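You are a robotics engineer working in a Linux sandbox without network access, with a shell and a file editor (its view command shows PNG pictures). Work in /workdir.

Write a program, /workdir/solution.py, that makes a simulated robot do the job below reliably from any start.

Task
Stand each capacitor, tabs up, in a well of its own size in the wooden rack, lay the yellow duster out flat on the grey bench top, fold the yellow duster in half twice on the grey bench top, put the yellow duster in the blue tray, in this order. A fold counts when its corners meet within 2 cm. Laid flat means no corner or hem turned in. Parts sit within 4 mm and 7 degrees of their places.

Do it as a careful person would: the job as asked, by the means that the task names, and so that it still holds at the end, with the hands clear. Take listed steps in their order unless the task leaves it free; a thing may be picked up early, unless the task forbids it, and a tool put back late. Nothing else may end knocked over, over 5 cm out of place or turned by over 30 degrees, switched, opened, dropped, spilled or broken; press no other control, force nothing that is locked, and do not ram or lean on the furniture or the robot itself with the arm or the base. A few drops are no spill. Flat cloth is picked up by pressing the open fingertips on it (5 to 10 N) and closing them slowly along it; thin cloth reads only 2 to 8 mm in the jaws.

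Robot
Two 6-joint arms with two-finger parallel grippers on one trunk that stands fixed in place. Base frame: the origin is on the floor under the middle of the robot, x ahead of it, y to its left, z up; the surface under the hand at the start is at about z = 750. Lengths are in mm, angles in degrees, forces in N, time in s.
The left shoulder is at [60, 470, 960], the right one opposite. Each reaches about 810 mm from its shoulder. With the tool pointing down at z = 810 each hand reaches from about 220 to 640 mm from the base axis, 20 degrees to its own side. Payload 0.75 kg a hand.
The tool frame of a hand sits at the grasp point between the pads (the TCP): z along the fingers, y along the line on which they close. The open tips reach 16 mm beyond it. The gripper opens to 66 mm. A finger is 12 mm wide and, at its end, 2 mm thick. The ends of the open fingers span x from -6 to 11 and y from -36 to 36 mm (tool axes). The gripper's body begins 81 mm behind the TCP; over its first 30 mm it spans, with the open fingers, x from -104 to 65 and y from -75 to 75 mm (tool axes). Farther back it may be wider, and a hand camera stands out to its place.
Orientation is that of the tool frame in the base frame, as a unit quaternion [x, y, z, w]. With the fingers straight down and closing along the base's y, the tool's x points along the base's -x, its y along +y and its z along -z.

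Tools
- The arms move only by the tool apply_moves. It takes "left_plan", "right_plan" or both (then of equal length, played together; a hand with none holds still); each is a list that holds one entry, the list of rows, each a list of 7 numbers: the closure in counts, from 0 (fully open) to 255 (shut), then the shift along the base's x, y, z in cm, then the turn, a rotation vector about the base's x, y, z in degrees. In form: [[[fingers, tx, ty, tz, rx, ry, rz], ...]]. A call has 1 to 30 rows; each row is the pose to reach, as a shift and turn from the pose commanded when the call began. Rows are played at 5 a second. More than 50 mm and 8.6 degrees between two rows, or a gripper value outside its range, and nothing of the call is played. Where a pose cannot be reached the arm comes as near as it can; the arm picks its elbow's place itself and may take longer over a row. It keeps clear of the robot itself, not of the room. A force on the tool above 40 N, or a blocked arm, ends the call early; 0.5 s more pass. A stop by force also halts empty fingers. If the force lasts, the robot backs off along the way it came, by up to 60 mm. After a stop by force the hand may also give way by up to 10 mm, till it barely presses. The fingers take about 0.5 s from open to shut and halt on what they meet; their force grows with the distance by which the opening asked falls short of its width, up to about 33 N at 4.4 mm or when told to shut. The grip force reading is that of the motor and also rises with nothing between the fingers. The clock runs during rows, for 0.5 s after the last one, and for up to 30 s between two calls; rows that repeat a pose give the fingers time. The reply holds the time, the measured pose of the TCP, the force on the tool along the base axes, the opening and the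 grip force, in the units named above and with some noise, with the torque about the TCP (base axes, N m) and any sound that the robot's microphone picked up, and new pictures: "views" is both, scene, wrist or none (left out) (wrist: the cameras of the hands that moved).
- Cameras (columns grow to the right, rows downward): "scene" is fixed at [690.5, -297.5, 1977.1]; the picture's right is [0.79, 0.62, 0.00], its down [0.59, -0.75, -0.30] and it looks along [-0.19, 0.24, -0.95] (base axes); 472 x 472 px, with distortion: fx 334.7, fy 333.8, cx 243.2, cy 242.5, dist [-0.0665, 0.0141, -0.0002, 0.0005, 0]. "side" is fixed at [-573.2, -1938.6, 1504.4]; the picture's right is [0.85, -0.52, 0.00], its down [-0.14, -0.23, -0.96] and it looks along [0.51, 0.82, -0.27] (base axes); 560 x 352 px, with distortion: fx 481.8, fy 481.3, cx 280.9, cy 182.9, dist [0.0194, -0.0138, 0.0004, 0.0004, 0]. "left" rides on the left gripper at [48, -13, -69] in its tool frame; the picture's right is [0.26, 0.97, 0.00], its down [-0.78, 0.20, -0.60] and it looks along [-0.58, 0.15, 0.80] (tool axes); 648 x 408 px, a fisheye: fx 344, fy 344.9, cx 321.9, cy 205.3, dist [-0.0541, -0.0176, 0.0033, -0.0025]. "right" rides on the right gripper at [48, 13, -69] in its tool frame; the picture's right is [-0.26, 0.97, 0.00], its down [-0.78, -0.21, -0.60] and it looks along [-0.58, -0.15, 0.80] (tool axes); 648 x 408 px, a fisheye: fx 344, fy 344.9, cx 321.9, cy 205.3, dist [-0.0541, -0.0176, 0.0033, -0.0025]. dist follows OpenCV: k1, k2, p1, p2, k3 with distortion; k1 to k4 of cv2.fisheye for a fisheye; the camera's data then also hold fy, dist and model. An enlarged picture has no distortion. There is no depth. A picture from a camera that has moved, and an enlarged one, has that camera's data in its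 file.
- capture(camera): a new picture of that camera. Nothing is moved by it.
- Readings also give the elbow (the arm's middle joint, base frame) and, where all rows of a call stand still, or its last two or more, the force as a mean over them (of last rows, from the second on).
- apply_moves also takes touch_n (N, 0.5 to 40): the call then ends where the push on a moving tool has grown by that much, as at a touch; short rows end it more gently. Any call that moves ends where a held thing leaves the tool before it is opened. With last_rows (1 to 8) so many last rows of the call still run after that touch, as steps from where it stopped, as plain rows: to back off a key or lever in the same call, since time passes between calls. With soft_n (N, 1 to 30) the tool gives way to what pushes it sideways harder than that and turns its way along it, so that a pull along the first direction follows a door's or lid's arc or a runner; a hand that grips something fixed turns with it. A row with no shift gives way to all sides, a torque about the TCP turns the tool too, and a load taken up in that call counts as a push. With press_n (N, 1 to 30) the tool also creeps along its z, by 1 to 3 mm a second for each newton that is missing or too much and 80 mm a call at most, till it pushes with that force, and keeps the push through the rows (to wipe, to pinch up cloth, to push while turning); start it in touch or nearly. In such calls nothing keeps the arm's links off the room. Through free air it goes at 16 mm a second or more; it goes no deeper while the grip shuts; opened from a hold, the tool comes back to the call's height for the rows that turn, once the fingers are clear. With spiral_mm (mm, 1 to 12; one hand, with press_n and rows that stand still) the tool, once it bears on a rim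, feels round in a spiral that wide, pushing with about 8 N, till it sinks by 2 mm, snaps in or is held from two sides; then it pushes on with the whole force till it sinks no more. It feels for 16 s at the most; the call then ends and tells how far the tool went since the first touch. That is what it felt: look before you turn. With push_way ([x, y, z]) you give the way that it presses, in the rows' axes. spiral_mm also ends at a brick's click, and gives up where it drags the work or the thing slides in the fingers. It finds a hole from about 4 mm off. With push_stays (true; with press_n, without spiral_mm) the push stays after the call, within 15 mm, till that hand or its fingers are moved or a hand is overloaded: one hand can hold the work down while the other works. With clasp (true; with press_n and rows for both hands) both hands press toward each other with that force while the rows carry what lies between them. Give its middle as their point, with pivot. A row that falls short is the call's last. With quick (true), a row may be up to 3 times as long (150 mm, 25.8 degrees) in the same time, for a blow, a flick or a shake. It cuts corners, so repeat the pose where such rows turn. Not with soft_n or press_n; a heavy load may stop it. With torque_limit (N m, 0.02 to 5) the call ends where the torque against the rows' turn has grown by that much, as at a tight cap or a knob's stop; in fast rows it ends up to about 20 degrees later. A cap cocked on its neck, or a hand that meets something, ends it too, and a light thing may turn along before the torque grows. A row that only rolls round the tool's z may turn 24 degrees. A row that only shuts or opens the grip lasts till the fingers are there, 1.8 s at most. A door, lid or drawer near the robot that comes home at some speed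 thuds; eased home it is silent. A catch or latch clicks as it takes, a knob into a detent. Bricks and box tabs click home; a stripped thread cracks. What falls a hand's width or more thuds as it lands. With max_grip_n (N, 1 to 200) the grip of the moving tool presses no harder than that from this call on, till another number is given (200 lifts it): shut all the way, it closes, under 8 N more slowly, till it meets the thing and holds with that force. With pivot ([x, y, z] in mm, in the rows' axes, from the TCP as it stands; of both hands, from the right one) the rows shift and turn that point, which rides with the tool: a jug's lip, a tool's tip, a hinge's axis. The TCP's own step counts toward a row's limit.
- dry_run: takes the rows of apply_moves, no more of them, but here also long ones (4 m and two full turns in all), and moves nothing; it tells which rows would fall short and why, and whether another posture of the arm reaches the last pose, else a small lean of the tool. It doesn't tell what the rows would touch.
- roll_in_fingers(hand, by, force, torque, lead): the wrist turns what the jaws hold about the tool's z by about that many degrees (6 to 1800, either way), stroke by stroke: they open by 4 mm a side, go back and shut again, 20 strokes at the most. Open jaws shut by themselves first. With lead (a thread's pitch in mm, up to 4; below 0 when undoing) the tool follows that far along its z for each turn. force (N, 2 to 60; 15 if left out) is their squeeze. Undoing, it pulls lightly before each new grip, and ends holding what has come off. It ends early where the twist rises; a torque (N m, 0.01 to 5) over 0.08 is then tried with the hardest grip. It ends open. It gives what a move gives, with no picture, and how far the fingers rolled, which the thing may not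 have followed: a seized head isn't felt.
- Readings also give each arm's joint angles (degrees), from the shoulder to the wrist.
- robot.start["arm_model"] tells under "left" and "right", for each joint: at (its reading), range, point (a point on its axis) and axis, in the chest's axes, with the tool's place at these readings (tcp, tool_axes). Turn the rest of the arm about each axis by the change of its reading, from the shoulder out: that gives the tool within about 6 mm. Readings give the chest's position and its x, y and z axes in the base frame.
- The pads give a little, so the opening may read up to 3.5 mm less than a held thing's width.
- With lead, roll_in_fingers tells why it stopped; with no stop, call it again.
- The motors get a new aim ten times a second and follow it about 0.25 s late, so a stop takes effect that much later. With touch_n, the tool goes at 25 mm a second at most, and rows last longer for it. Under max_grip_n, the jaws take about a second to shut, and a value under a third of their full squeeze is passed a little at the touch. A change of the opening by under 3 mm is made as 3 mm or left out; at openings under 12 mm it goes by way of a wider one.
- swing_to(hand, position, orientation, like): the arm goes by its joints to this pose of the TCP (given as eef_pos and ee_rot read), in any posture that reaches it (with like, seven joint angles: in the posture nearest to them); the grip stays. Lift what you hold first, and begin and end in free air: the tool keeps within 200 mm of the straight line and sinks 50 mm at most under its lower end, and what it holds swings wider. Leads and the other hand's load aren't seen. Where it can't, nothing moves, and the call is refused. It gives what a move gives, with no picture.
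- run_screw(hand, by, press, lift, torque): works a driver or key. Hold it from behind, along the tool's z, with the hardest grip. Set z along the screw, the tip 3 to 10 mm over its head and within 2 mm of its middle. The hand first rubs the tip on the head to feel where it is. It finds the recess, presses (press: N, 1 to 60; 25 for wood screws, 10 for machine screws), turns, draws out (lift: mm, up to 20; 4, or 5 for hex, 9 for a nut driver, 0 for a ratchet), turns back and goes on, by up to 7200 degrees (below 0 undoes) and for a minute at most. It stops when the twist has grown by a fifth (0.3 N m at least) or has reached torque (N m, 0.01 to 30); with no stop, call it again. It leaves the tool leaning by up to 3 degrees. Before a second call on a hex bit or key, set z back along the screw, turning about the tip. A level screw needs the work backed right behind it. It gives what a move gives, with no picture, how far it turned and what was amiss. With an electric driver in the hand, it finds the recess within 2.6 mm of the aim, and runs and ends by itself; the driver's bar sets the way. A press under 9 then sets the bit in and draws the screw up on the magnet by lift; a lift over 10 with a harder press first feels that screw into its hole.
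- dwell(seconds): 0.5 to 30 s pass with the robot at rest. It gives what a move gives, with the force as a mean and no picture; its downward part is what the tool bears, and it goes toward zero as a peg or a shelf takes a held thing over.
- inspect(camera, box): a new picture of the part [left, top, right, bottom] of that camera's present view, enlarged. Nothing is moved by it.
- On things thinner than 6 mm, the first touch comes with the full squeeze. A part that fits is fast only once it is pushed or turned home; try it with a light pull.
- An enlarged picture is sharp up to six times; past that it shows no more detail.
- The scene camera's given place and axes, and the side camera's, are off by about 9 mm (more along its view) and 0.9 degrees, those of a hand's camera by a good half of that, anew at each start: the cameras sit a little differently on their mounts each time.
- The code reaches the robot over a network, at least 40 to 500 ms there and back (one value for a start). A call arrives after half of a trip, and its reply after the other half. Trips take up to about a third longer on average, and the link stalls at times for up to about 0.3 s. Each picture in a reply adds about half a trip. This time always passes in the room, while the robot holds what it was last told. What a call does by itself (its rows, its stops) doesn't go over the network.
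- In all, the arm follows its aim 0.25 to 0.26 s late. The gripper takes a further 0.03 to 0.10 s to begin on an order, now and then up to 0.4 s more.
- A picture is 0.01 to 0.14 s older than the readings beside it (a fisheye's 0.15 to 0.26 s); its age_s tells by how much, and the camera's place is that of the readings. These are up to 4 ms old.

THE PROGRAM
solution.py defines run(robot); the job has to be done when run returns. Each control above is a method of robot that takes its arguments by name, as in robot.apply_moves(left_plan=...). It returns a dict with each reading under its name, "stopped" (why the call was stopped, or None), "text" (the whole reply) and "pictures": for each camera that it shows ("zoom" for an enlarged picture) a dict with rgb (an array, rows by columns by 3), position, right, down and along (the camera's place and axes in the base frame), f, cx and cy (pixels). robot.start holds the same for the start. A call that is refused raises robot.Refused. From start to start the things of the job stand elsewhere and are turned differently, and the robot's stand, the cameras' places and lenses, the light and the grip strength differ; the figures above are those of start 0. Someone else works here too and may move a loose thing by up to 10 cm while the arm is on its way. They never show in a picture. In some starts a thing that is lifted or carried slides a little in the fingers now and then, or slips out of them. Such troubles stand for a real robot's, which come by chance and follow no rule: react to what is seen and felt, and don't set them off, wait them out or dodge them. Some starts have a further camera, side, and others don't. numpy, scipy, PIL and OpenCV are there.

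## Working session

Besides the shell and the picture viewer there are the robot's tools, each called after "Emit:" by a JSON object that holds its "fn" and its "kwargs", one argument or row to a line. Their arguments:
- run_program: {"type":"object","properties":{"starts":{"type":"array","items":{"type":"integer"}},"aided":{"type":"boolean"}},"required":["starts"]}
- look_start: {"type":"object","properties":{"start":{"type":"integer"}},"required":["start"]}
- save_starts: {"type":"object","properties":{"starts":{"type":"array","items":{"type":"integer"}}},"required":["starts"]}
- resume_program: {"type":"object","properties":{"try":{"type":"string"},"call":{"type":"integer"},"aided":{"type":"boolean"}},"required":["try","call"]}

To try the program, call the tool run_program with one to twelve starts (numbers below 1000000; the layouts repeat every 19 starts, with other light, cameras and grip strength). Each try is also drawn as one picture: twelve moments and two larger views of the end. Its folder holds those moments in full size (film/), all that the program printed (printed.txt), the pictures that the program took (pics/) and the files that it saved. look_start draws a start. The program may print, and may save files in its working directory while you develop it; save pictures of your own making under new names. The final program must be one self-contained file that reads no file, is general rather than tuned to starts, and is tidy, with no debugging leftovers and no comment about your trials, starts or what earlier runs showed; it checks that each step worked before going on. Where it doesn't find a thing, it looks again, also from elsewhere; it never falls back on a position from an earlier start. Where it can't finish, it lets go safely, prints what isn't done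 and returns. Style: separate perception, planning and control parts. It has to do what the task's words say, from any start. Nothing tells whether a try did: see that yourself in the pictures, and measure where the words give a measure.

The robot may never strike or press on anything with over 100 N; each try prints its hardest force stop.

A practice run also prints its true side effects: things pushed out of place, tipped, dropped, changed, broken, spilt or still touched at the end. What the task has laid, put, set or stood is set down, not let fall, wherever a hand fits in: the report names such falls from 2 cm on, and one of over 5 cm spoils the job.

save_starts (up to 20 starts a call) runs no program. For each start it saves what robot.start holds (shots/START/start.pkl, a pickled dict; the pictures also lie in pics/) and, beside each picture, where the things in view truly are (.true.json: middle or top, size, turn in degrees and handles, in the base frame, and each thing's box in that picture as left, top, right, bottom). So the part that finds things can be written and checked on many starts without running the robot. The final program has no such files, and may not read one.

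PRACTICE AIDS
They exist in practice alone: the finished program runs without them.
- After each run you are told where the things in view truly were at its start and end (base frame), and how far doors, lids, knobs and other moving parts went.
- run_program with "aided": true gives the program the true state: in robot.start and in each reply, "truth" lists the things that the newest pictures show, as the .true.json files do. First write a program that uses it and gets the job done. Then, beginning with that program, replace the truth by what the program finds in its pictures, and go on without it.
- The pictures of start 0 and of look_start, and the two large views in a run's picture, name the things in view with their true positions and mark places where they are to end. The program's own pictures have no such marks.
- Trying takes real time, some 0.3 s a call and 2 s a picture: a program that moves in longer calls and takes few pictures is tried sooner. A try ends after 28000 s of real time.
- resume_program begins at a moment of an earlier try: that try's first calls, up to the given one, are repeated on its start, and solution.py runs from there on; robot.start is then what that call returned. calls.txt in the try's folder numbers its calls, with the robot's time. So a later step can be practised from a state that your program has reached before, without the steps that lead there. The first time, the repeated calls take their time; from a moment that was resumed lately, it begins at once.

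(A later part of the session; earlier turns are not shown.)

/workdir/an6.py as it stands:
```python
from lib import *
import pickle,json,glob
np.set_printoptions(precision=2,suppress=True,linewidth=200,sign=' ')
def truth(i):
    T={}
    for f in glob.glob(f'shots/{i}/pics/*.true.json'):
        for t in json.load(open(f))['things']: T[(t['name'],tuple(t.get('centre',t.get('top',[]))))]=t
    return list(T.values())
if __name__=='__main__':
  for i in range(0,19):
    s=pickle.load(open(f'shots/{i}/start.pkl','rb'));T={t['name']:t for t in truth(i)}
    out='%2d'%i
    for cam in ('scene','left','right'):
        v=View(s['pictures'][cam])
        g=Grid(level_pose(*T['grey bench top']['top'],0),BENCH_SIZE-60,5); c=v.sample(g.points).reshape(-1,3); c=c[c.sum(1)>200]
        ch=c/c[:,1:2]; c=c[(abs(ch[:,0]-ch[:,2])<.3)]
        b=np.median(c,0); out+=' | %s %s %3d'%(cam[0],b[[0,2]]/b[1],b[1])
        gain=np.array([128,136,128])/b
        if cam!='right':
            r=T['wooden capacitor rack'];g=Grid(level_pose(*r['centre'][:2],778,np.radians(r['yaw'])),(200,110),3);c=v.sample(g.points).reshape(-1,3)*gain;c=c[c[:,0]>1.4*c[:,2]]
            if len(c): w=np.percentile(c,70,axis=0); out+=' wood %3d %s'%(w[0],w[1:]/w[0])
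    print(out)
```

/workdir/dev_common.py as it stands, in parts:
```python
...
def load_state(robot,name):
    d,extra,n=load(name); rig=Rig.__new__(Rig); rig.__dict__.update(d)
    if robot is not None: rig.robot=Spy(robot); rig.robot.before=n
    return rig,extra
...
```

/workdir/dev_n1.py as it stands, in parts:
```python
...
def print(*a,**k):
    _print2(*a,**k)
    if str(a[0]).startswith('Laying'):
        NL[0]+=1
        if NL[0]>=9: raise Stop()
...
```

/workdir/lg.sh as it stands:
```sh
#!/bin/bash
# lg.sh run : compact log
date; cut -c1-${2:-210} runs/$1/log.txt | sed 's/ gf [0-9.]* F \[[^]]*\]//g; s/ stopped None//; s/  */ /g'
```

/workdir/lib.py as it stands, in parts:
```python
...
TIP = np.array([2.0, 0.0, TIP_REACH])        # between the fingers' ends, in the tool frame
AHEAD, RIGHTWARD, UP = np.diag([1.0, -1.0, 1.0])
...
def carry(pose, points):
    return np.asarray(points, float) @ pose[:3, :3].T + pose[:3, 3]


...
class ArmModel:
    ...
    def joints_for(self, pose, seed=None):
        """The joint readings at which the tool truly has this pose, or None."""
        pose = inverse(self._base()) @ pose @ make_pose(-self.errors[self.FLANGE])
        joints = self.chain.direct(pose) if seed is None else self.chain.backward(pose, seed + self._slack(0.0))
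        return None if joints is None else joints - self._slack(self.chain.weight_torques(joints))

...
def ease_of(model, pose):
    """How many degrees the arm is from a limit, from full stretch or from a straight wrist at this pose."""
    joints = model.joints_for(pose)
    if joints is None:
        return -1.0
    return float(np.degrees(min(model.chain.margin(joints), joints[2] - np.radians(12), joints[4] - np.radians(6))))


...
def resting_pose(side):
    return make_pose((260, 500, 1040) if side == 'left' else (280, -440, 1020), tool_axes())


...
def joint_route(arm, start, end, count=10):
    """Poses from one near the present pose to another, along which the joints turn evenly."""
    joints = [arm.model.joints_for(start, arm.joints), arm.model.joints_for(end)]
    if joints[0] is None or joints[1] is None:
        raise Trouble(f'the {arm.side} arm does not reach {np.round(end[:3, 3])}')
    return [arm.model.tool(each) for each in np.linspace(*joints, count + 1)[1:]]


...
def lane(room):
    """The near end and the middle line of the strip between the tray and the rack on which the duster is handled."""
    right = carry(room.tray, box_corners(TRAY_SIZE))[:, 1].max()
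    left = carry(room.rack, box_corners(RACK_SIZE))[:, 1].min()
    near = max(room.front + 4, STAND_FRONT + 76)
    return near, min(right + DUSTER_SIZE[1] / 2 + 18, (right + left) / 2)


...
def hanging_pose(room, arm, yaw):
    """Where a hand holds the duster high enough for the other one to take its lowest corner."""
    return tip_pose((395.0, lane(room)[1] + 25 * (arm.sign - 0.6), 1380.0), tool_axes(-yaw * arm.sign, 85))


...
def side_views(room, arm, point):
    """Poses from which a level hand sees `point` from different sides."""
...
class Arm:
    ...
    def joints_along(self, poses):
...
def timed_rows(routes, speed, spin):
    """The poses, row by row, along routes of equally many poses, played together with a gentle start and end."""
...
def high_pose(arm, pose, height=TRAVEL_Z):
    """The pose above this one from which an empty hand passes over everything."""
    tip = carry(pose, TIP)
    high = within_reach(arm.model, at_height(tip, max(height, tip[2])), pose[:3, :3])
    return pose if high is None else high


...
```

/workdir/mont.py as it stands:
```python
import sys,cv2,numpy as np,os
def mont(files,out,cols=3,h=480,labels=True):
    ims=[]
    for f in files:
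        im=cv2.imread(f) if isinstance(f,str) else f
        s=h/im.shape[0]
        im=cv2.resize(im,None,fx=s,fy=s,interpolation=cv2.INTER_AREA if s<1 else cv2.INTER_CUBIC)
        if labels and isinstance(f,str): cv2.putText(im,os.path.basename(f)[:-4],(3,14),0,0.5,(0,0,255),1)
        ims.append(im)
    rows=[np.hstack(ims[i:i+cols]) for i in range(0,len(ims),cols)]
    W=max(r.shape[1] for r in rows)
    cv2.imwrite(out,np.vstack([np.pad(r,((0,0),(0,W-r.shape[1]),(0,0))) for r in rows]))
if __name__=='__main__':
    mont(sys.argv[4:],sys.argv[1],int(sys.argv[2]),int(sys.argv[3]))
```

View /workdir/v/a.png

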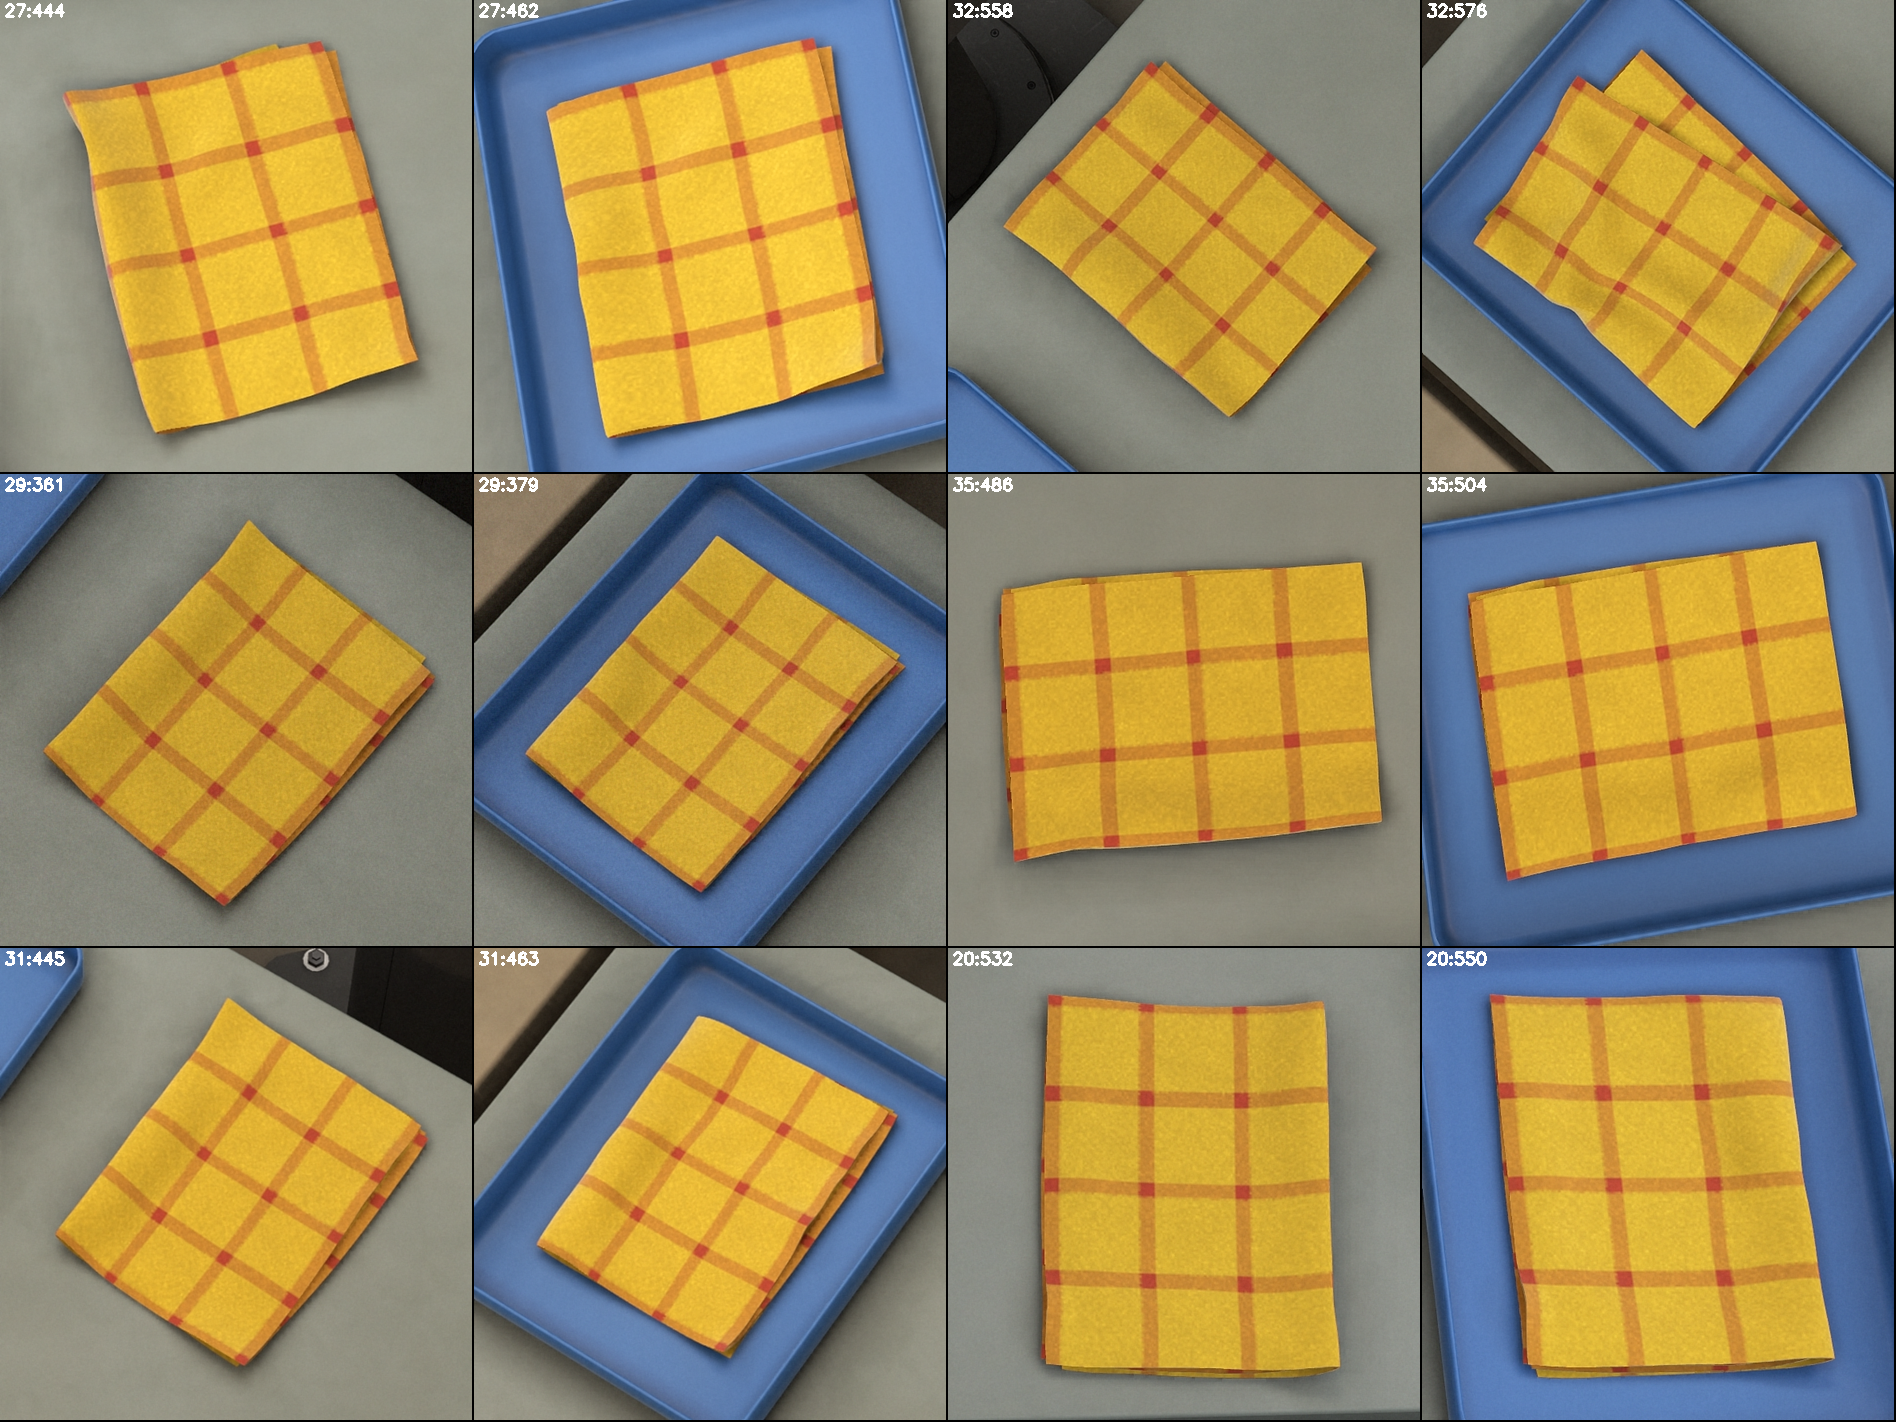

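View /workdir/v/b.png

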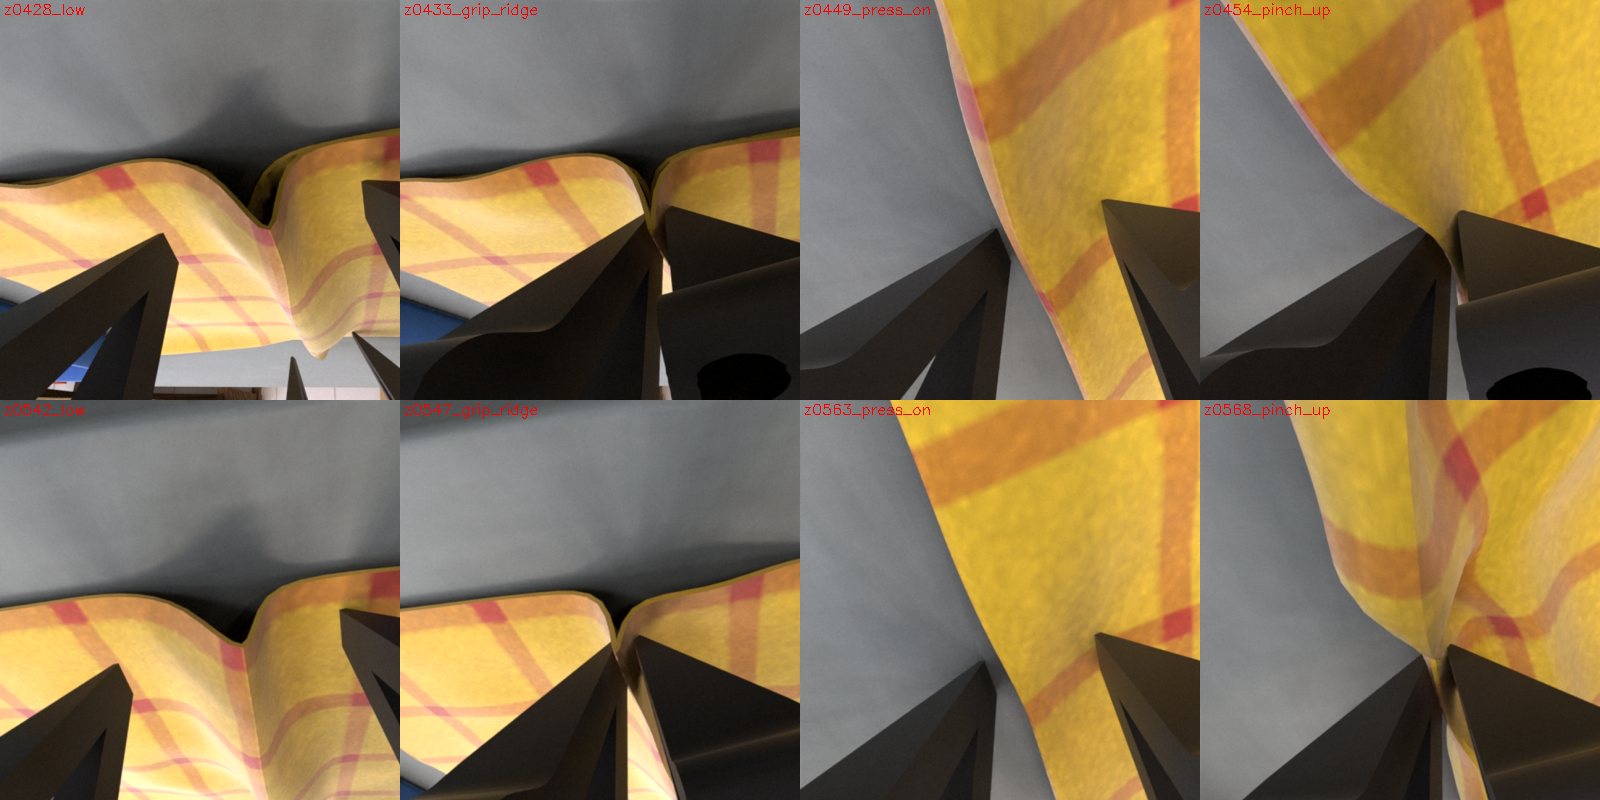

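```bash
cd /workdir; cat src/h_control.py; grep -n "def ease_of" -B2 -A22 src/*.py; grep -n "def joints_for" -A22 src/*.py
```

```text
# ======================================================================================================
# Control
# ======================================================================================================

ROW_TIME, MOST_ROWS = 0.2, 30
ROW_SHIFT, ROW_TURN = 48.0, np.radians(8.3)
STIFFNESS = np.array([43.0, 265.0, 227.0, 10.0, 37.0, 10.4])  # of the joints, in N m per radian


class Friction:
    """Learns how far from its aim each joint comes to rest: it sags under its load and drags against its motion."""

    def __init__(self):
        # For each joint, in degrees: offset, sag per N m, drag, drag per N m.
        self.terms = np.array([[0, 0, 0.12, 0], [0, 0.11, 0.2, 0.075], [0, 0.05, 0.15, 0.06]] + [[0, 0, 0.25, 0]] * 3)
        self.spread = np.tile(np.diag(np.array([0.15, 0.04, 0.1, 0.02]) ** 2), (6, 1, 1))

    @staticmethod
    def _factors(torques, ways):
        return np.stack([np.ones(6), torques, -ways, -ways * np.abs(torques)], 1)

    def lag(self, torques, ways):
        return np.radians(np.sum(self._factors(torques, ways) * self.terms, 1))

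    def learn(self, torques, ways, lag, travel):
        """Takes in the lag of those joints that came to rest after moving."""
        misses = np.degrees(lag - self.lag(torques, ways))
        for i, factors in enumerate(self._factors(torques, ways)):
            if abs(ways[i]) > 0.9 and abs(misses[i]) < 1.5:
                self.spread[i] += np.diag([1.0, 0, 0.3, 0]) * (0.02 + 0.002 * min(np.degrees(travel), 30)) ** 2
                gain = self.spread[i] @ factors / (factors @ self.spread[i] @ factors + 0.06 ** 2)
                self.terms[i] += gain * misses[i]
                self.terms[i, 2:] = np.maximum(self.terms[i, 2:], 0.0)
                self.spread[i] -= np.outer(gain, factors @ self.spread[i])

    def expect_new_load(self):
        self.spread[:, 0, 0] += np.array([0, 0.3, 0.2, 0.1, 0.2, 0]) ** 2


class Arm:
    """What is known of one arm: its readings, the pose that it was last told, and its grip."""

    def __init__(self, side, start):
        self.side = side
        self.model, self.friction = ArmModel(side, start), Friction()
        self.frame = View(start['pictures'][side])
        self.bench_colour = bench_colour(self.frame)
        self.command, self.guessed = None, False
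        self.closure = 0.0
        self.read(start)

    def read(self, reply):
        joints = np.radians(np.array(reply[self.side + '_joint angles'])[Chain.JOINTS])
        pose, jacobian, _ = self.model.chain.forward(joints)
        miss, shifts = reply[self.side + '_eef_pos'] - pose[:3, 3], jacobian[:3]
        self.joints = joints + shifts.T @ np.linalg.solve(shifts @ shifts.T + 150 ** 2 * np.eye(3), miss)
        self.opening = reply[self.side + '_gripper_width']
        self.grip_force = reply[self.side + '_gripper_force']

    @property
    def pose(self):
        return self.model.tool(self.joints)

    @property
    def position(self):
        return self.pose[:3, 3]

    @property
    def tip(self):
        return carry(self.pose, TIP)

    @property
    def sign(self):
        """The way along y to this arm's own side."""
        return 1 if self.side == 'left' else -1

    def joints_along(self, poses):
        track, joints = [], self.joints
        least = min(np.radians(1), self.model.chain.margin(joints) - np.radians(0.5))
        for pose in poses:
            joints = self.model.joints_for(pose, joints)
            if joints is None or self.model.chain.margin(joints) < least:
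                raise Trouble(f'the {self.side} arm does not reach {np.round(pose[:3, 3])}')
            track.append(joints)
        return np.array(track)

    def aims_along(self, track):
        """Joint aims that make up for sag and drag, and the way in which each joint moves last."""
        aims, ways, former = [], np.zeros(6), self.joints
        for joints in track:
            step = joints - former
            ways = np.where(np.abs(step) > np.radians(0.015), np.sign(step), ways)
            former = np.where(np.abs(step) > np.radians(0.015), joints, former)
            aims.append(joints - self.friction.lag(self.model.chain.weight_torques(joints), ways))
        return aims, ways

    def resting_aim(self, joints):
        """The aim under which the joints stay where they are without creeping."""
        return joints - self.friction.lag(self.model.chain.weight_torques(joints), np.zeros(6))

    def pressing_aim(self, joints, force):
        """The aim under which the fingertips, held up at these joints, press down with this force."""
        pose, jacobian, _ = self.model.chain.forward(joints)
        torques = -force * (jacobian[:3].T + np.cross(jacobian[3:].T, pose[:3, :3] @ TIP)) @ UP / 1000
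        lag = self.friction.lag(self.model.chain.weight_torques(joints), np.clip(torques / 0.3, -1, 1))
        return joints + torques / STIFFNESS - lag

    def row(self, command, closure):
        swing = turn_vector(command[:3, :3] @ self.command[:3, :3].T)
        return [float(value) for value in np.r_[closure, (command[:3, 3] - self.command[:3, 3]) / 10, np.degrees(swing)]]


def closure_for(opening):
    return float(np.clip(255 * (1 - opening / FULL_OPENING), 0, 255))


def separation(first, second):
    """Distance and angle between two poses."""
    return np.linalg.norm(first[:3, 3] - second[:3, 3]), np.linalg.norm(turn_vector(first[:3, :3] @ second[:3, :3].T))


def timed_rows(routes, speed, spin):
    """The poses, row by row, along routes of equally many poses, played together with a gentle start and end."""
    legs = np.array([[separation(a, b) for a, b in zip(route, route[1:])] for route in routes]).max(0)
    ends = np.r_[0, np.cumsum(np.maximum(legs[:, 0] / speed, np.degrees(legs[:, 1]) / spin) + 1e-6)]
    count = int(np.ceil(ends[-1] / ROW_TIME + (0.9 if ends[-1] > 0.05 else 0)))
    paces = np.minimum(1.0, np.minimum(np.arange(1, count + 1), np.arange(count, 0, -1)) / 2)
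    marks = np.interp(np.cumsum(paces) / paces.sum() * ends[-1], ends, np.arange(len(ends)))
    spots = [(min(int(mark), len(legs) - 1), mark - min(int(mark), len(legs) - 1)) for mark in marks]
    return [[blend(route[leg], route[leg + 1], share) for leg, share in spots] for route in routes]


def within_row_limits(starts, commands):
    """The rows of commands for several arms, with more put in wherever a step would be too long."""
    rows, former = [], starts
    for row in zip(*commands):
        steps = np.array([separation(a, b) for a, b in zip(former, row)]) / (ROW_SHIFT, ROW_TURN)
        parts = int(steps.max()) + 1
        rows += [[blend(a, b, (i + 1) / parts) for a, b in zip(former, row)] for i in range(parts)]
        former = row
    return rows


class Rig:
    """The robot's two arms and its cameras. Poses are true ones, as far as the arms' models know."""

    def __init__(self, robot):
        self.robot = robot
        self.left, self.right = self.arms = tuple(Arm(side, robot.start) for side in ('left', 'right'))
        scene = View(robot.start['pictures']['scene'])
        self.scene_pose, self.scene_given, self.scene_colour = scene.pose, scene.pose, bench_colour(scene)
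        self.scene_frame = scene

    def other(self, arm):
        return self.right if arm is self.left else self.left

    def _call(self, control, **arguments):
        try:
            reply = getattr(self.robot, control)(**arguments)
        except self.robot.Refused as refusal:
            raise Trouble(f'{control} was refused: {refusal}') from refusal
        if 'left_joint angles' in reply:
            for arm in self.arms:
                arm.read(reply)
        return reply

    def _swing(self, arm, joints):
        command = arm.model.chain.pose(arm.resting_aim(joints))
        reply = self._call('swing_to', hand=arm.side, position=command[:3, 3].tolist(),
                           orientation=Rotation.from_matrix(command[:3, :3]).as_quat().tolist(),
                           like=np.insert(np.degrees(joints), 2, 0.0).tolist())
        arm.command, arm.guessed = None if reply['stopped'] else command, False

    def know_command(self, arm):
        """Rows count from the pose last told, which a stop or a press changes; a swing on the spot sets it anew."""
        for _ in range(3):
            if arm.command is None or arm.guessed:
                try:
                    self._swing(arm, arm.joints)
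                except Trouble:                   # too near to the other hand: a guess has to do till they are apart
                    if arm.command is None:
                        arm.command, arm.guessed = arm.model.chain.pose(arm.resting_aim(arm.joints)), True
                    return
        if arm.command is None:
            raise Trouble(f'the {arm.side} arm is held up')

    def _play(self, arms, rows, closures=None, **options):
        """Plays rows of commands; gives the last reply."""
        calls = -(-len(rows) // MOST_ROWS)
        for part in np.array_split(np.arange(len(rows)), calls):
            plans = {arm.side + '_plan': [[arm.row(rows[k][i], arm.closure if closures is None else closures[k][i])
                                           for k in part]] for i, arm in enumerate(arms)}
            reply = self._call('apply_moves', **plans, **options)
            for i, arm in enumerate(arms):
                arm.command = None if reply['stopped'] else rows[part[-1]][i]
            if reply['stopped']:
                break
        return reply

    def move(self, routes, speed=160.0, spin=36.0, free=True):
        """Takes each arm through its list of poses; with `free` nothing is to hold the hands back."""
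        arms = list(routes)
        for arm in arms:
            self.know_command(arm)
        timed = timed_rows([[arm.pose] + list(routes[arm]) for arm in arms], speed, spin)
        tracks = [arm.joints_along(poses) for arm, poses in zip(arms, timed)]
        plans = [arm.aims_along(track) for arm, track in zip(arms, tracks)]
        commands = [[arm.model.chain.pose(aim) for aim in aims + [aims[-1], arm.resting_aim(track[-1])]]
                    for arm, track, (aims, _) in zip(arms, tracks, plans)]
        before = [arm.joints for arm in arms]
        reply = self._play(arms, within_row_limits([arm.command for arm in arms], commands))
        if reply['stopped']:
            raise (Slip if 'left the tool' in reply['stopped'] else Trouble)(reply['stopped'])
        for arm, track, (aims, ways), was in zip(arms, tracks, plans, before):
            if np.abs(arm.joints - track[-1]).max() > np.radians(1.4 if free else 4.0):
                arm.command = None                # the robot has changed the order, to keep clear of itself
            elif free:
                moved = np.abs(arm.joints - was) > np.radians(0.08)
                arm.friction.learn(arm.model.chain.weight_torques(arm.joints), ways * moved,
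                                   arm.joints - aims[-1], np.abs(track[-1] - was).max())

    def go(self, arm, *poses, **manner):
        self.move({arm: poses}, **manner)

    def settle(self, arm, pose, tolerance=0.5, tries=4):
        """Corrects the hand's pose till it is within `tolerance` mm."""
        for _ in range(tries):
            distance, angle = separation(arm.pose, pose)
            if distance + 60 * angle < tolerance:
                return
            self.go(arm, pose, speed=60)

    def press(self, routes, forces, openings=None):
        """Takes the fingertips through these poses, one to a row, pressing down with this force, or with a force each.

        `openings` holds the grips' opening for each row, or an opening each.
        """
        arms = list(routes)
        for arm in arms:
            self.know_command(arm)
        commands = [[arm.model.chain.pose(arm.pressing_aim(joints, force)) for joints in arm.joints_along(routes[arm])]
                    for arm, force in zip(arms, np.broadcast_to(forces, len(arms)))]
        rows = within_row_limits([arm.command for arm in arms], commands)
        closures = [[arm.closure for arm in arms]] * len(rows)
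        if openings is not None:
            closures[-len(openings):] = [[closure_for(each) for each in np.broadcast_to(row, len(arms))] for row in openings]
        for arm, closure in zip(arms, closures[-1]):
            arm.closure = closure
        return self._play(arms, rows, closures)

    def grip(self, openings, rows=1, **options):
        """Sets the openings of the hands, which stand still, over so many rows."""
        arms = list(openings)
        for arm in arms:
            self.know_command(arm)
        closures = np.linspace([arm.closure for arm in arms], [closure_for(openings[arm]) for arm in arms], rows + 1)[1:]
        for arm, closure in zip(arms, closures[-1]):
            arm.closure = closure
        self._play(arms, [[arm.command for arm in arms]] * rows, closures, **options)

    def look(self, arm, points=None):
        """A picture from a hand's camera, enlarged round `points` if they are given."""
        if points is None:
            view = View(self._call('capture', camera=arm.side)['pictures'][arm.side])
            arm.bench_colour = bench_colour(view, arm.bench_colour)
            arm.joints = arm.model.joints_behind(view, arm.joints)
            pose = arm.pose @ arm.model.seat
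        else:
            box = arm.frame.placed(arm.pose @ arm.model.seat).box_round(points)
            view = View(self._call('inspect', camera=arm.side, box=box)['pictures']['zoom'])
            arm.bench_colour = bench_colour(view, arm.bench_colour)
            pose = arm.pose @ arm.model.seat @ inverse(arm.model.chain.pose(arm.joints) @ arm.model.mount) @ view.pose
        view.rgb *= GREY / arm.bench_colour
        return view.placed(pose)

    def overview(self, points=None):
        """A picture from the scene camera, enlarged round `points` if they are given."""
        if points is None:
            view = View(self._call('capture', camera='scene')['pictures']['scene'])
        else:
            box = self.scene_frame.placed(self.scene_pose).box_round(points)
            view = View(self._call('inspect', camera='scene', box=box)['pictures']['zoom'])
        self.scene_colour = bench_colour(view, self.scene_colour)
        view.rgb *= GREY / self.scene_colour
        return view.placed(self.scene_pose @ inverse(self.scene_given) @ view.pose)
src/g_planning.py-119-
src/g_planning.py-120-
src/g_planning.py:121:def ease_of(model, pose):
src/g_planning.py-122-    """How many degrees the arm is from a limit, from full stretch or from a straight wrist at this pose."""
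src/g_planning.py-123-    joints = model.joints_for(pose)
src/g_planning.py-124-    if joints is None:
src/g_planning.py-125-        return -1.0
src/g_planning.py-126-    return float(np.degrees(min(model.chain.margin(joints), joints[2] - np.radians(12), joints[4] - np.radians(6))))
src/g_planning.py-127-
src/g_planning.py-128-
src/g_planning.py-129-def viewing_pose(model, target, axes, distance, ahead=14.0):
src/g_planning.py-130-    """The pose from which the hand's camera sees `target` so many degrees ahead of the fingers' direction."""
src/g_planning.py-131-    way = np.array([-np.sin(np.radians(ahead)), 0.0, np.cos(np.radians(ahead))])
src/g_planning.py-132-    return make_pose(target - axes @ (model.seat[:3, 3] * (1, 0, 1) + distance * way), axes)
src/g_planning.py-133-
src/g_planning.py-134-
src/g_planning.py-135-# Yaw, lean, roll, the camera's distance, and how far ahead of the fingers the rack appears.
src/g_planning.py-136-SURVEY_STAGES = (
src/g_planning.py-137-    ('left', ((-25, -3, 0, 420, 42), (0, -5, 0, 420, 42), (30, -3, 0, 420, 42), (65, 10, 0, 390, 38))),
src/g_planning.py-138-    ('left', ((35, 25, 10, 290, 14), (30, 5, -22, 270, 14), (0, 3, 0, 270, 14), (-30, 5, 18, 270, 14), (-15, 28, 0, 290, 14),
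src/g_planning.py-139-              (5, 12, 0, 290, 30))),
src/g_planning.py-140-    ('right', ((65, 25, 0, 470, 30), (85, 10, 0, 480, 42), (45, 22, 22, 480, 36), (70, 32, -20, 560, 34),
src/g_planning.py-141-               (100, 22, 15, 600, 44), (60, 18, 25, 640, 48), (80, 38, 0, 600, 28), (78, 12, -12, 700, 52))))
src/g_planning.py-142-SURVEY_FLOOR_Z = 895.0
src/g_planning.py-143-
src/f_calibration.py:33:    def joints_for(self, pose, seed=None):
src/f_calibration.py-34-        """The joint readings at which the tool truly has this pose, or None."""
src/f_calibration.py-35-        pose = inverse(self._base()) @ pose @ make_pose(-self.errors[self.FLANGE])
src/f_calibration.py-36-        joints = self.chain.direct(pose) if seed is None else self.chain.backward(pose, seed + self._slack(0.0))
src/f_calibration.py-37-        return None if joints is None else joints - self._slack(self.chain.weight_torques(joints))
src/f_calibration.py-38-
src/f_calibration.py-39-    def joints_behind(self, view, seed):
src/f_calibration.py-40-        """The joint readings that go with a picture of this hand's camera."""
src/f_calibration.py-41-        joints = self.chain.backward(view.pose @ inverse(self.mount), seed)
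src/f_calibration.py-42-        return seed if joints is None else joints
src/f_calibration.py-43-
src/f_calibration.py-44-
src/f_calibration.py-45-@dataclass
src/f_calibration.py-46-class RackShot:
src/f_calibration.py-47-    """The rack as seen from one camera; `model` and `joints` are None for the scene camera."""
src/f_calibration.py-48-    model: object
src/f_calibration.py-49-    joints: object
src/f_calibration.py-50-    in_camera: np.ndarray
src/f_calibration.py-51-    weight: np.ndarray
src/f_calibration.py-52-
src/f_calibration.py-53-    @staticmethod
src/f_calibration.py-54-    def of(model, joints, in_camera, information):
src/f_calibration.py-55-        floor = np.diag(np.array([0.2, 0.2, 0.2, 0.05, 0.05, 0.05]) ** 2)
```

```bash
cd /workdir; ./lg.sh 121_start36 420 | sed -n '/t 447.7/,/t 507/p' ; ./lg.sh 121_start36 200 | grep -B6 -A3 "does not reach" | head -14;  ./lg.sh 121_start20 200 | grep -B6 -A3 "does not reach" | head -14; ./lg.sh 121_start23 200 | grep -B5 "hang_up TROUBLE"; for s in 31 32; do ./lg.sh 121_start$s 200 | grep -B6 "hold_level TROUBLE"; done; for s in 20 36 23; do ./lg.sh 121_start$s 200 | grep -B3 "pinch_up TROUBLE the duster"; done
```

```text
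 pinch_up call 281 t 447.7 L[464, -68, 765] 2.2 R[284, -169, 828] 1.5
 pinch_apex call 281 t 447.7 ('left', 'keeper', None)
 release call 283 t 450.5 
 hang_up call 287 t 466.2 L[396, 43, 1380] 2.2 R[332, -103, 953] 65.5
 lowest_tip call 293 t 472.2 [366, 43, 917] truth [367, 46, 916]
 lowest_grip call 293 t 472.2 (22, [360, 46, 936], 99)
 take_lowest_corner call 296 t 478.0 L[396, 44, 1381] 2.2 R[357, 68, 932] 1.5
 hold_level call 297 t 483.4 L[475, 262, 1064] 2.2 R[473, -154, 1061] 1.5
 look_at_duster call 302 t 488.8 area 45.4 frame [219, 340] [485, -46]/0.95/2 [274, -130]/0.33/1 truth [[288, 219, 752], [264, -7, 779], [282, -206, 853], [486, -46, 755]] spread 437
 apex_touch call 302 t 488.8 left [452, -55] yaw -53 lean 23
 release call 304 t 492.3 
 drift None cost 0.236
 aim call 307 t 499.5 (False, ['left [452, -55] yaw -53 lean 23'])
 pinch_apex TROUBLE stopped in row 16 (left hand): the force on the tool passed its limit at 40 N (the readings are from after the stop); the commanded pose is now the measured one call 308 t 503.4
Taking the duster up anew: stopped in row 16 (left hand): the force on the tool passed its limit at 40 N (the readings are from after the stop); the commanded pose is now the measured one.
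 put_down call 308 t 503.4 L[406, 346, 1017] 48.8 R[285, -184, 835] 0.0
 follow_furniture call 311 t 507.1 ([400, -245], [554, 335])
 drift None cost 0.025
 aim call 445 t 766.2 (False, ['right [469, 113] yaw 56 lean 38'])
 look_at_duster call 450 t 770.8 area 58.0 frame [225, 394] [499, 121]/0.94/2 [454, -48]/0.72/2 [257, -172]/0.15/1 truth [[455, -48, 751], [280, -170, 769], [498, 121, 751], [266, 238, 794]] spread 4
 apex_touch call 450 t 770.8 right [465, 128] yaw 57 lean 41
 drift [ 2. 1. 0.] cost 0.020
 aim call 452 t 776.4 (True, ['right [467, 129] yaw 57 lean 41'])
 pinch_up TROUBLE the right arm does not reach [ 465. 124. 768.] call 453 t 778.6
 release call 455 t 781.2 
 pinch_apex call 456 t 786.0 (None, 'keeper', None)
 release call 458 t 788.7 
 hold_level call 374 t 767.3 L[482, 236, 1061] 1.8 R[485, -132, 1056] 2.4
 look_at_duster call 379 t 772.9 area 42.4 frame [242, 258] [536, -90]/0.94/1 [462, 76]/0.34/1 [293, -139]/0.28/1 truth [[537, -89, 751], [292, -191, 808], [463, 76, 751], [285, 208, 761]] spread 402
 apex_touch call 379 t 772.9 left [502, -94] yaw -61 lean 41
 release call 381 t 778.6 
 drift [ 3. -4. 0.] cost 0.015
 aim call 384 t 785.8 (True, ['left [505, -98] yaw -61 lean 41'])
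 pinch_up TROUBLE the left arm does not reach [502. -93. 772.] call 384 t 785.8
 release call 386 t 789.3 
 look_at_duster call 391 t 794.5 area 55.5 frame [252, 376] [536, -90]/0.94/1 [462, 76]/0.36/2 truth [[537, -89, 751], [281, -179, 810], [463, 75, 751], [289, 205, 752]] spread 388
 apex_touch call 391 t 794.5 left [502, -94] yaw -61 lean 41
 drift [ 3. -4. 0.] cost 0.010
 aim call 393 t 802.2 (True, ['left [505, -98] yaw -61 lean 41'])
 pinch_up TROUBLE the left arm does not reach [502. -93. 772.] call 393 t 802.2
 release call 395 t 805.9 
 look_at_duster call 210 t 368.0 area 31.3 frame [280, 179] [395, 181]/0.48/3 [561, 106]/-0.07/6 truth [[520, 87, 751], [571, 34, 763], [301, 73, 751], [397, 180, 752]] spread 274
 lies_flat call 210 t 368.0 False
 far_corner_touches call 210 t 368.0 None
 first_touch call 210 t 368.0 left [387, 144] yaw 12 lean 5
 pinch_up call 217 t 390.1 L[389, 145, 764] 2.7 R[278, -440, 1005] 66.0
 hang_up TROUBLE the right arm does not reach [ 343. -126. 948.] call 218 t 395.3
--
 lowest_tip call 276 t 507.1 [365, -16, 1105] truth [421, -34, 1123]
 lowest_tip call 282 t 515.5 [373, 0, 1110] truth [420, -34, 1123]
 lowest_grip call 282 t 515.5 (78, [373, 0, 1129], 120)
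 take_lowest_corner call 285 t 522.7 L[363, -19, 1125] 3.3 R[396, -11, 1379] 3.3
 hold_level call 286 t 526.8 L[394, 168, 1098] 3.3 R[395, -71, 1100] 3.3
 hang_up TROUBLE the right arm does not reach [ 341. -127. 949.] call 289 t 533.7
 pinch_apex call 279 t 435.8 ('left', 'keeper', None)
 release call 281 t 439.0 
 hang_up call 285 t 454.3 L[400, 39, 1378] 1.7 R[338, -108, 948] 66.0
 lowest_tip call 291 t 460.1 [353, 17, 928] truth [355, 17, 927]
 lowest_grip call 291 t 460.1 (5, [351, 24, 947], 105)
 take_lowest_corner call 294 t 465.7 L[399, 39, 1379] 1.7 R[346, 46, 943] 1.0
 hold_level TROUBLE the duster is not in the fingers call 295 t 470.9
 release call 283 t 468.9 
 hang_up call 287 t 484.6 L[329, 133, 956] 65.5 R[392, -12, 1382] 2.6
 lowest_tip call 293 t 490.5 [414, -77, 1017] truth [413, -75, 1017]
 lowest_tip call 300 t 498.2 [415, -76, 1019] truth [413, -75, 1017]
 lowest_grip call 300 t 498.2 (30, [414, -73, 1038], 121)
 take_lowest_corner call 303 t 505.1 L[403, -91, 1038] 1.1 R[392, -13, 1384] 2.6
 hold_level TROUBLE the duster is not in the fingers call 304 t 510.0
 lies_flat call 208 t 377.9 False
 far_corner_touches call 208 t 377.9 None
 first_touch call 208 t 377.9 left [399, 126] yaw 13 lean 5
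 pinch_up TROUBLE the duster is not in the fingers call 215 t 394.3
 lies_flat call 221 t 333.8 False
 far_corner_touches call 221 t 333.8 None
 first_touch call 221 t 333.8 left [338, 131] yaw 9 lean 5
 pinch_up TROUBLE the duster is not in the fingers call 228 t 348.6
--
 drift [ 3. 0. 0.] cost 0.011
 drift [ 1. 0. 0.] cost 0.012
 aim call 576 t 1013.0 (True, ['left [654, 155] yaw -13 lean 32', 'right [648, -76] yaw 19 lean 44'])
 pinch_up TROUBLE the duster is not in the fingers call 584 t 1030.2
 lies_flat call 198 t 344.6 False
 far_corner_touches call 198 t 344.6 None
 first_touch call 198 t 344.6 left [392, 123] yaw 11 lean 5
 pinch_up TROUBLE the duster is not in the fingers call 207 t 363.5
```

```bash
cd /workdir; sed -n '216,220p;286,290p' runs/121_start23/calls.txt; ./lg.sh 121_start23 200 | grep -E "hang_up|put_down" | head -20; cat > an96.py <<'E'
from off import *
rig,E=load_state(None,'runs/121_start23/racked.pkl'); room=E['room']; L,R=rig.arms
print(lane(room))
for dx,dy,dz in ((0,0,0),(3,-3,3),(-3,3,-3),(6,-8,0)):
    tip=carry(hanging_pose(room,L,70),TIP)+(dx,dy,dz)
    for p in side_views(room,R,tip-430*UP): print(p[:3,3],ease_of(R.model,p),np.degrees(R.model.joints_for(p)))
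    pose=side_views(room,R,tip-430*UP)[0]
    R.joints=R.model.joints_for(resting_pose('right'))
    route=[high_pose(R, R.pose), *joint_route(R, high_pose(R, R.pose), high_pose(R, pose)), pose]
    print('high',high_pose(R,pose)[:3,3])
    try:
        tr=R.joints_along(timed_rows([[R.pose]+route],220,55)[0]); print(np.degrees(tr[-1]))
    except Trouble as e: print(e)
E
python3 an96.py; grep -n "TRAVEL_Z" src/*.py | head; grep -n "def resting_pose" -A6 src/*.py; grep -n "class Chain" -A75 src/*.py | cut -d- -f3- 
```

```text
216 388.0 s apply_moves
217 390.1 s apply_moves
218 395.3 s apply_moves
219 396.3 s apply_moves
220 397.7 s apply_moves
286 526.8 s apply_moves
287 528.3 s apply_moves
288 530.5 s apply_moves
289 533.7 s apply_moves
290 534.8 s apply_moves
 put_down call 195 t 335.6 L[259, 501, 1023] 65.7 R[278, -439, 1005] 66.0
 put_down call 207 t 363.5 L[394, 122, 764] 0.0 R[278, -440, 1005] 66.0
 hang_up TROUBLE the right arm does not reach [ 343. -126. 948.] call 218 t 395.3
 put_down call 223 t 407.3 L[296, 133, 819] 29.7 R[278, -440, 1005] 66.0
 hang_up call 236 t 442.5 L[333, 133, 950] 65.7 R[398, -12, 1377] 3.6
 hang_up TROUBLE the right arm does not reach [ 341. -127. 949.] call 289 t 533.7
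 put_down call 294 t 548.2 L[295, 134, 819] 30.3 R[278, -440, 1004] 66.0
 hang_up call 307 t 582.6 L[395, 41, 1381] 2.7 R[347, -110, 956] 66.0
 hang_up call 327 t 621.4 L[332, 136, 952] 66.0 R[395, -10, 1379] 1.8
 hang_up call 359 t 690.0 L[330, 132, 955] 65.7 R[391, -14, 1385] 2.1
 put_down call 430 t 837.4 L[259, 500, 1025] 30.3 R[278, -440, 1006] 30.3
 hang_up call 443 t 873.9 L[393, 40, 1382] 2.7 R[344, -111, 956] 66.0
 hang_up call 477 t 945.8 L[330, 135, 952] 65.7 R[394, -12, 1378] 1.8
 hang_up call 511 t 1016.5 L[331, 134, 949] 65.7 R[395, -11, 1376] 1.8
 hang_up call 556 t 1107.0 L[333, 134, 950] 65.7 R[396, -11, 1376] 1.8
 hang_up call 590 t 1178.5 L[332, 134, 954] 65.7 R[395, -11, 1379] 1.8
(np.float64(254.81743848391534), np.float64(28.969785485063085))
[ 340.37 -127.17  956.11] 7.105461674603263 [  33.91   15.35  138.78  143.32   68.24 -167.89]
[ 410.24 -135.26  956.11] 30.088008359497152 [  19.14   29.37  110.3   104.16   79.19 -144.91]
[ 487.68 -109.35  956.11] 12.042546370110417 [  18.65   57.96   52.5    87.47  101.19 -115.83]
high [ 340.37 -127.17  956.11]
[  33.91   15.35  138.78  143.32   68.24 -167.9 ]
[ 343.37 -130.17  959.11] 7.948647592895195 [  33.01   14.79  138.61  142.19   67.95 -167.05]
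[ 413.24 -138.26  959.11] 30.822948925172767 [  18.57   29.16  109.84  103.59   79.43 -144.18]
[ 490.68 -112.35  959.11] 11.849766792260006 [  18.26   58.15   51.5    87.48  101.63 -115.06]
high [ 343.37 -130.17  959.11]
[  33.01   14.79  138.61  142.19   67.95 -167.05]
[ 337.37 -124.17  953.11] 6.282087167105095 [  34.81   15.93  138.94  144.44   68.55 -168.72]
[ 407.24 -132.26  953.11] 29.35465878535269 [  19.7    29.59  110.74  104.73   78.96 -145.65]
[ 484.68 -106.35  953.11] 12.21158662970137 [  19.04   57.79   53.46   87.47  100.74 -116.58]
high [ 337.37 -124.17  953.11]
[  34.81   15.93  138.94  144.44   68.55 -168.72]
[ 346.37 -135.17  956.11] 7.8983772162772725 [  31.75   15.41  138.67  141.08   68.82 -167.1 ]
[ 416.24 -143.26  956.11] 30.620328134274803 [  17.74   29.74  109.55  103.     80.02 -144.38]
[ 493.68 -117.35  956.11] 11.222102959836436 [  17.69   58.78   50.85   87.28  102.17 -115.09]
high [ 347.46 -133.88  946.22]
the right arm does not reach [ 347. -135.  952.]
src/k_racking.py:7:TRAVEL_Z = 875.0                             # an empty hand at this height passes over everything that stands
src/k_racking.py:12:    rig.go(arm, *route_over(room, arm.pose, pose, hand_points(FULL_OPENING), floor=TRAVEL_Z))
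src/k_racking.py:113:            carry_capacitor(rig, room, capacitor, hold, np.array([300.0, room.wall - 200, TRAVEL_Z]), yaw)
src/k_racking.py:146:    rig.go(arm, lifted(arm.pose, max(0.0, TRAVEL_Z - arm.position[2])), speed=80, free=False)
src/l_spreading.py:40:def high_pose(arm, pose, height=TRAVEL_Z):
src/g_planning.py:158:def resting_pose(side):
src/g_planning.py-159-    return make_pose((260, 500, 1040) if side == 'left' else (280, -440, 1020), tool_axes())
src/g_planning.py-160-
src/g_planning.py-161-
src/g_planning.py-162-def arm_solids(model, joints):
src/g_planning.py-163-    """Point sets whose hulls hold the arm."""
src/g_planning.py-164-    _, _, (_, shoulder, elbow, _, wrist, _) = model.chain.forward(joints)
src/b_geometry.py:212:class Chain:
    """The six moving joints of an arm, as the robot describes them."""
    JOINTS = [0, 1, 3, 4, 5, 6]

    def __init__(self, model, chest):
        self.zero = np.radians(np.array(model['at'])[self.JOINTS])
        self.limits = np.radians(np.array(model['range'])[self.JOINTS])
        self.points = np.array(model['point'])[self.JOINTS] + chest
        self.axes = unit(np.array(model['axis'])[self.JOINTS])
        self.tool = make_pose(np.array(model['tcp']) + chest, nearest_turn(np.array(model['tool_axes']).T))
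        self.shoulder = self.points[1]

    def forward(self, joints):
        """The tool's pose, the Jacobian and a point on each joint's axis."""
        pose, axes, points = np.eye(4), np.empty((6, 3)), np.empty((6, 3))
        for i in range(6):
            axes[i], points[i] = pose[:3, :3] @ self.axes[i], carry(pose, self.points[i])
            swing = turn(self.axes[i] * (joints[i] - self.zero[i]))
            pose = pose @ make_pose(self.points[i] - swing @ self.points[i], swing)
        pose = pose @ self.tool
        return pose, np.vstack([np.cross(axes, pose[:3, 3] - points).T, axes.T]), points

    def pose(self, joints):
        return self.forward(joints)[0]

    def weight_torques(self, joints):
        """Roughly what each joint bears of the arm's own weight (N m)."""
        _, jacobian, points = self.forward(joints)
        links = ((1, 1.3, (points[1] + points[2]) / 2), (2, 1.2, (points[2] + points[4]) / 2),
                 (3, 0.6, points[4]), (4, 1.0, points[5]))
        torques = np.zeros(6)
        for last, mass, middle in links:
            moments = np.cross((middle - points[:last + 1]) / 1000, -9.81 * mass * UP)
            torques[:last + 1] += np.sum(moments * jacobian[3:, :last + 1].T, 1)
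        return torques

    def backward(self, pose, seed):
        """The joints near `seed` that give this pose, or None."""
        joints = np.array(seed, float)
        for _ in range(40):
            reached, jacobian, _ = self.forward(joints)
            miss = np.r_[pose[:3, 3] - reached[:3, 3], 200 * turn_vector(pose[:3, :3] @ reached[:3, :3].T)]
            if np.abs(miss).max() < 0.02:
                return joints
            jacobian[3:] *= 200
            step = np.linalg.solve(jacobian.T @ jacobian + 4 * np.eye(6), jacobian.T @ miss)
            joints += step * min(1.0, 0.4 / np.abs(step).max())
        return None

    def direct(self, pose):
        """The joints for this pose with the elbow up and the wrist bent down, or None; limits aren't checked."""
        wrist = carry(pose @ inverse(self.tool), self.points[4])
        upper, fore = self.points[2] - self.shoulder, self.points[4] - self.points[2]
        lengths = np.linalg.norm(upper), np.linalg.norm(fore), np.linalg.norm(wrist - self.shoulder)
        if not 60 < lengths[2] < lengths[0] + lengths[1] - 1:
            return None

        def slopes(a, b, reach):
            rise = np.arcsin(reach[2] / np.linalg.norm(reach))
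            c = np.linalg.norm(reach)
            return rise + np.arccos((a * a + c * c - b * b) / (2 * a * c)), np.arccos((a * a + b * b - c * c) / (2 * a * b))

        was, now = self.points[4] - self.shoulder, wrist - self.shoulder
        (raised_was, bend_was), (raised, bend) = slopes(*lengths[:2], was), slopes(*lengths[:2], now)
        joints = self.zero.copy()
        joints[:3] += [wrapped(bearing(now) - bearing(was)) * self.axes[0, 2], raised_was - raised, bend_was - bend]
        joints[3:] = 0.0
        straight, jacobian, _ = self.forward(joints)
        roll, pitch, spin = jacobian[3:, 3:].T
        frame = np.array([roll, pitch, np.cross(roll, pitch)]).T
        wanted = nearest_turn(frame.T @ pose[:3, :3] @ straight[:3, :3].T @ frame)
        bent = np.arccos(np.clip(wanted[0, 0], -1, 1))
        joints[3:] = (np.arctan2(wanted[1, 0], -wanted[2, 0]), bent,
                      np.arctan2(wanted[0, 1], wanted[0, 2]) * np.sign(roll @ spin))
        return self.backward(pose, joints)
```

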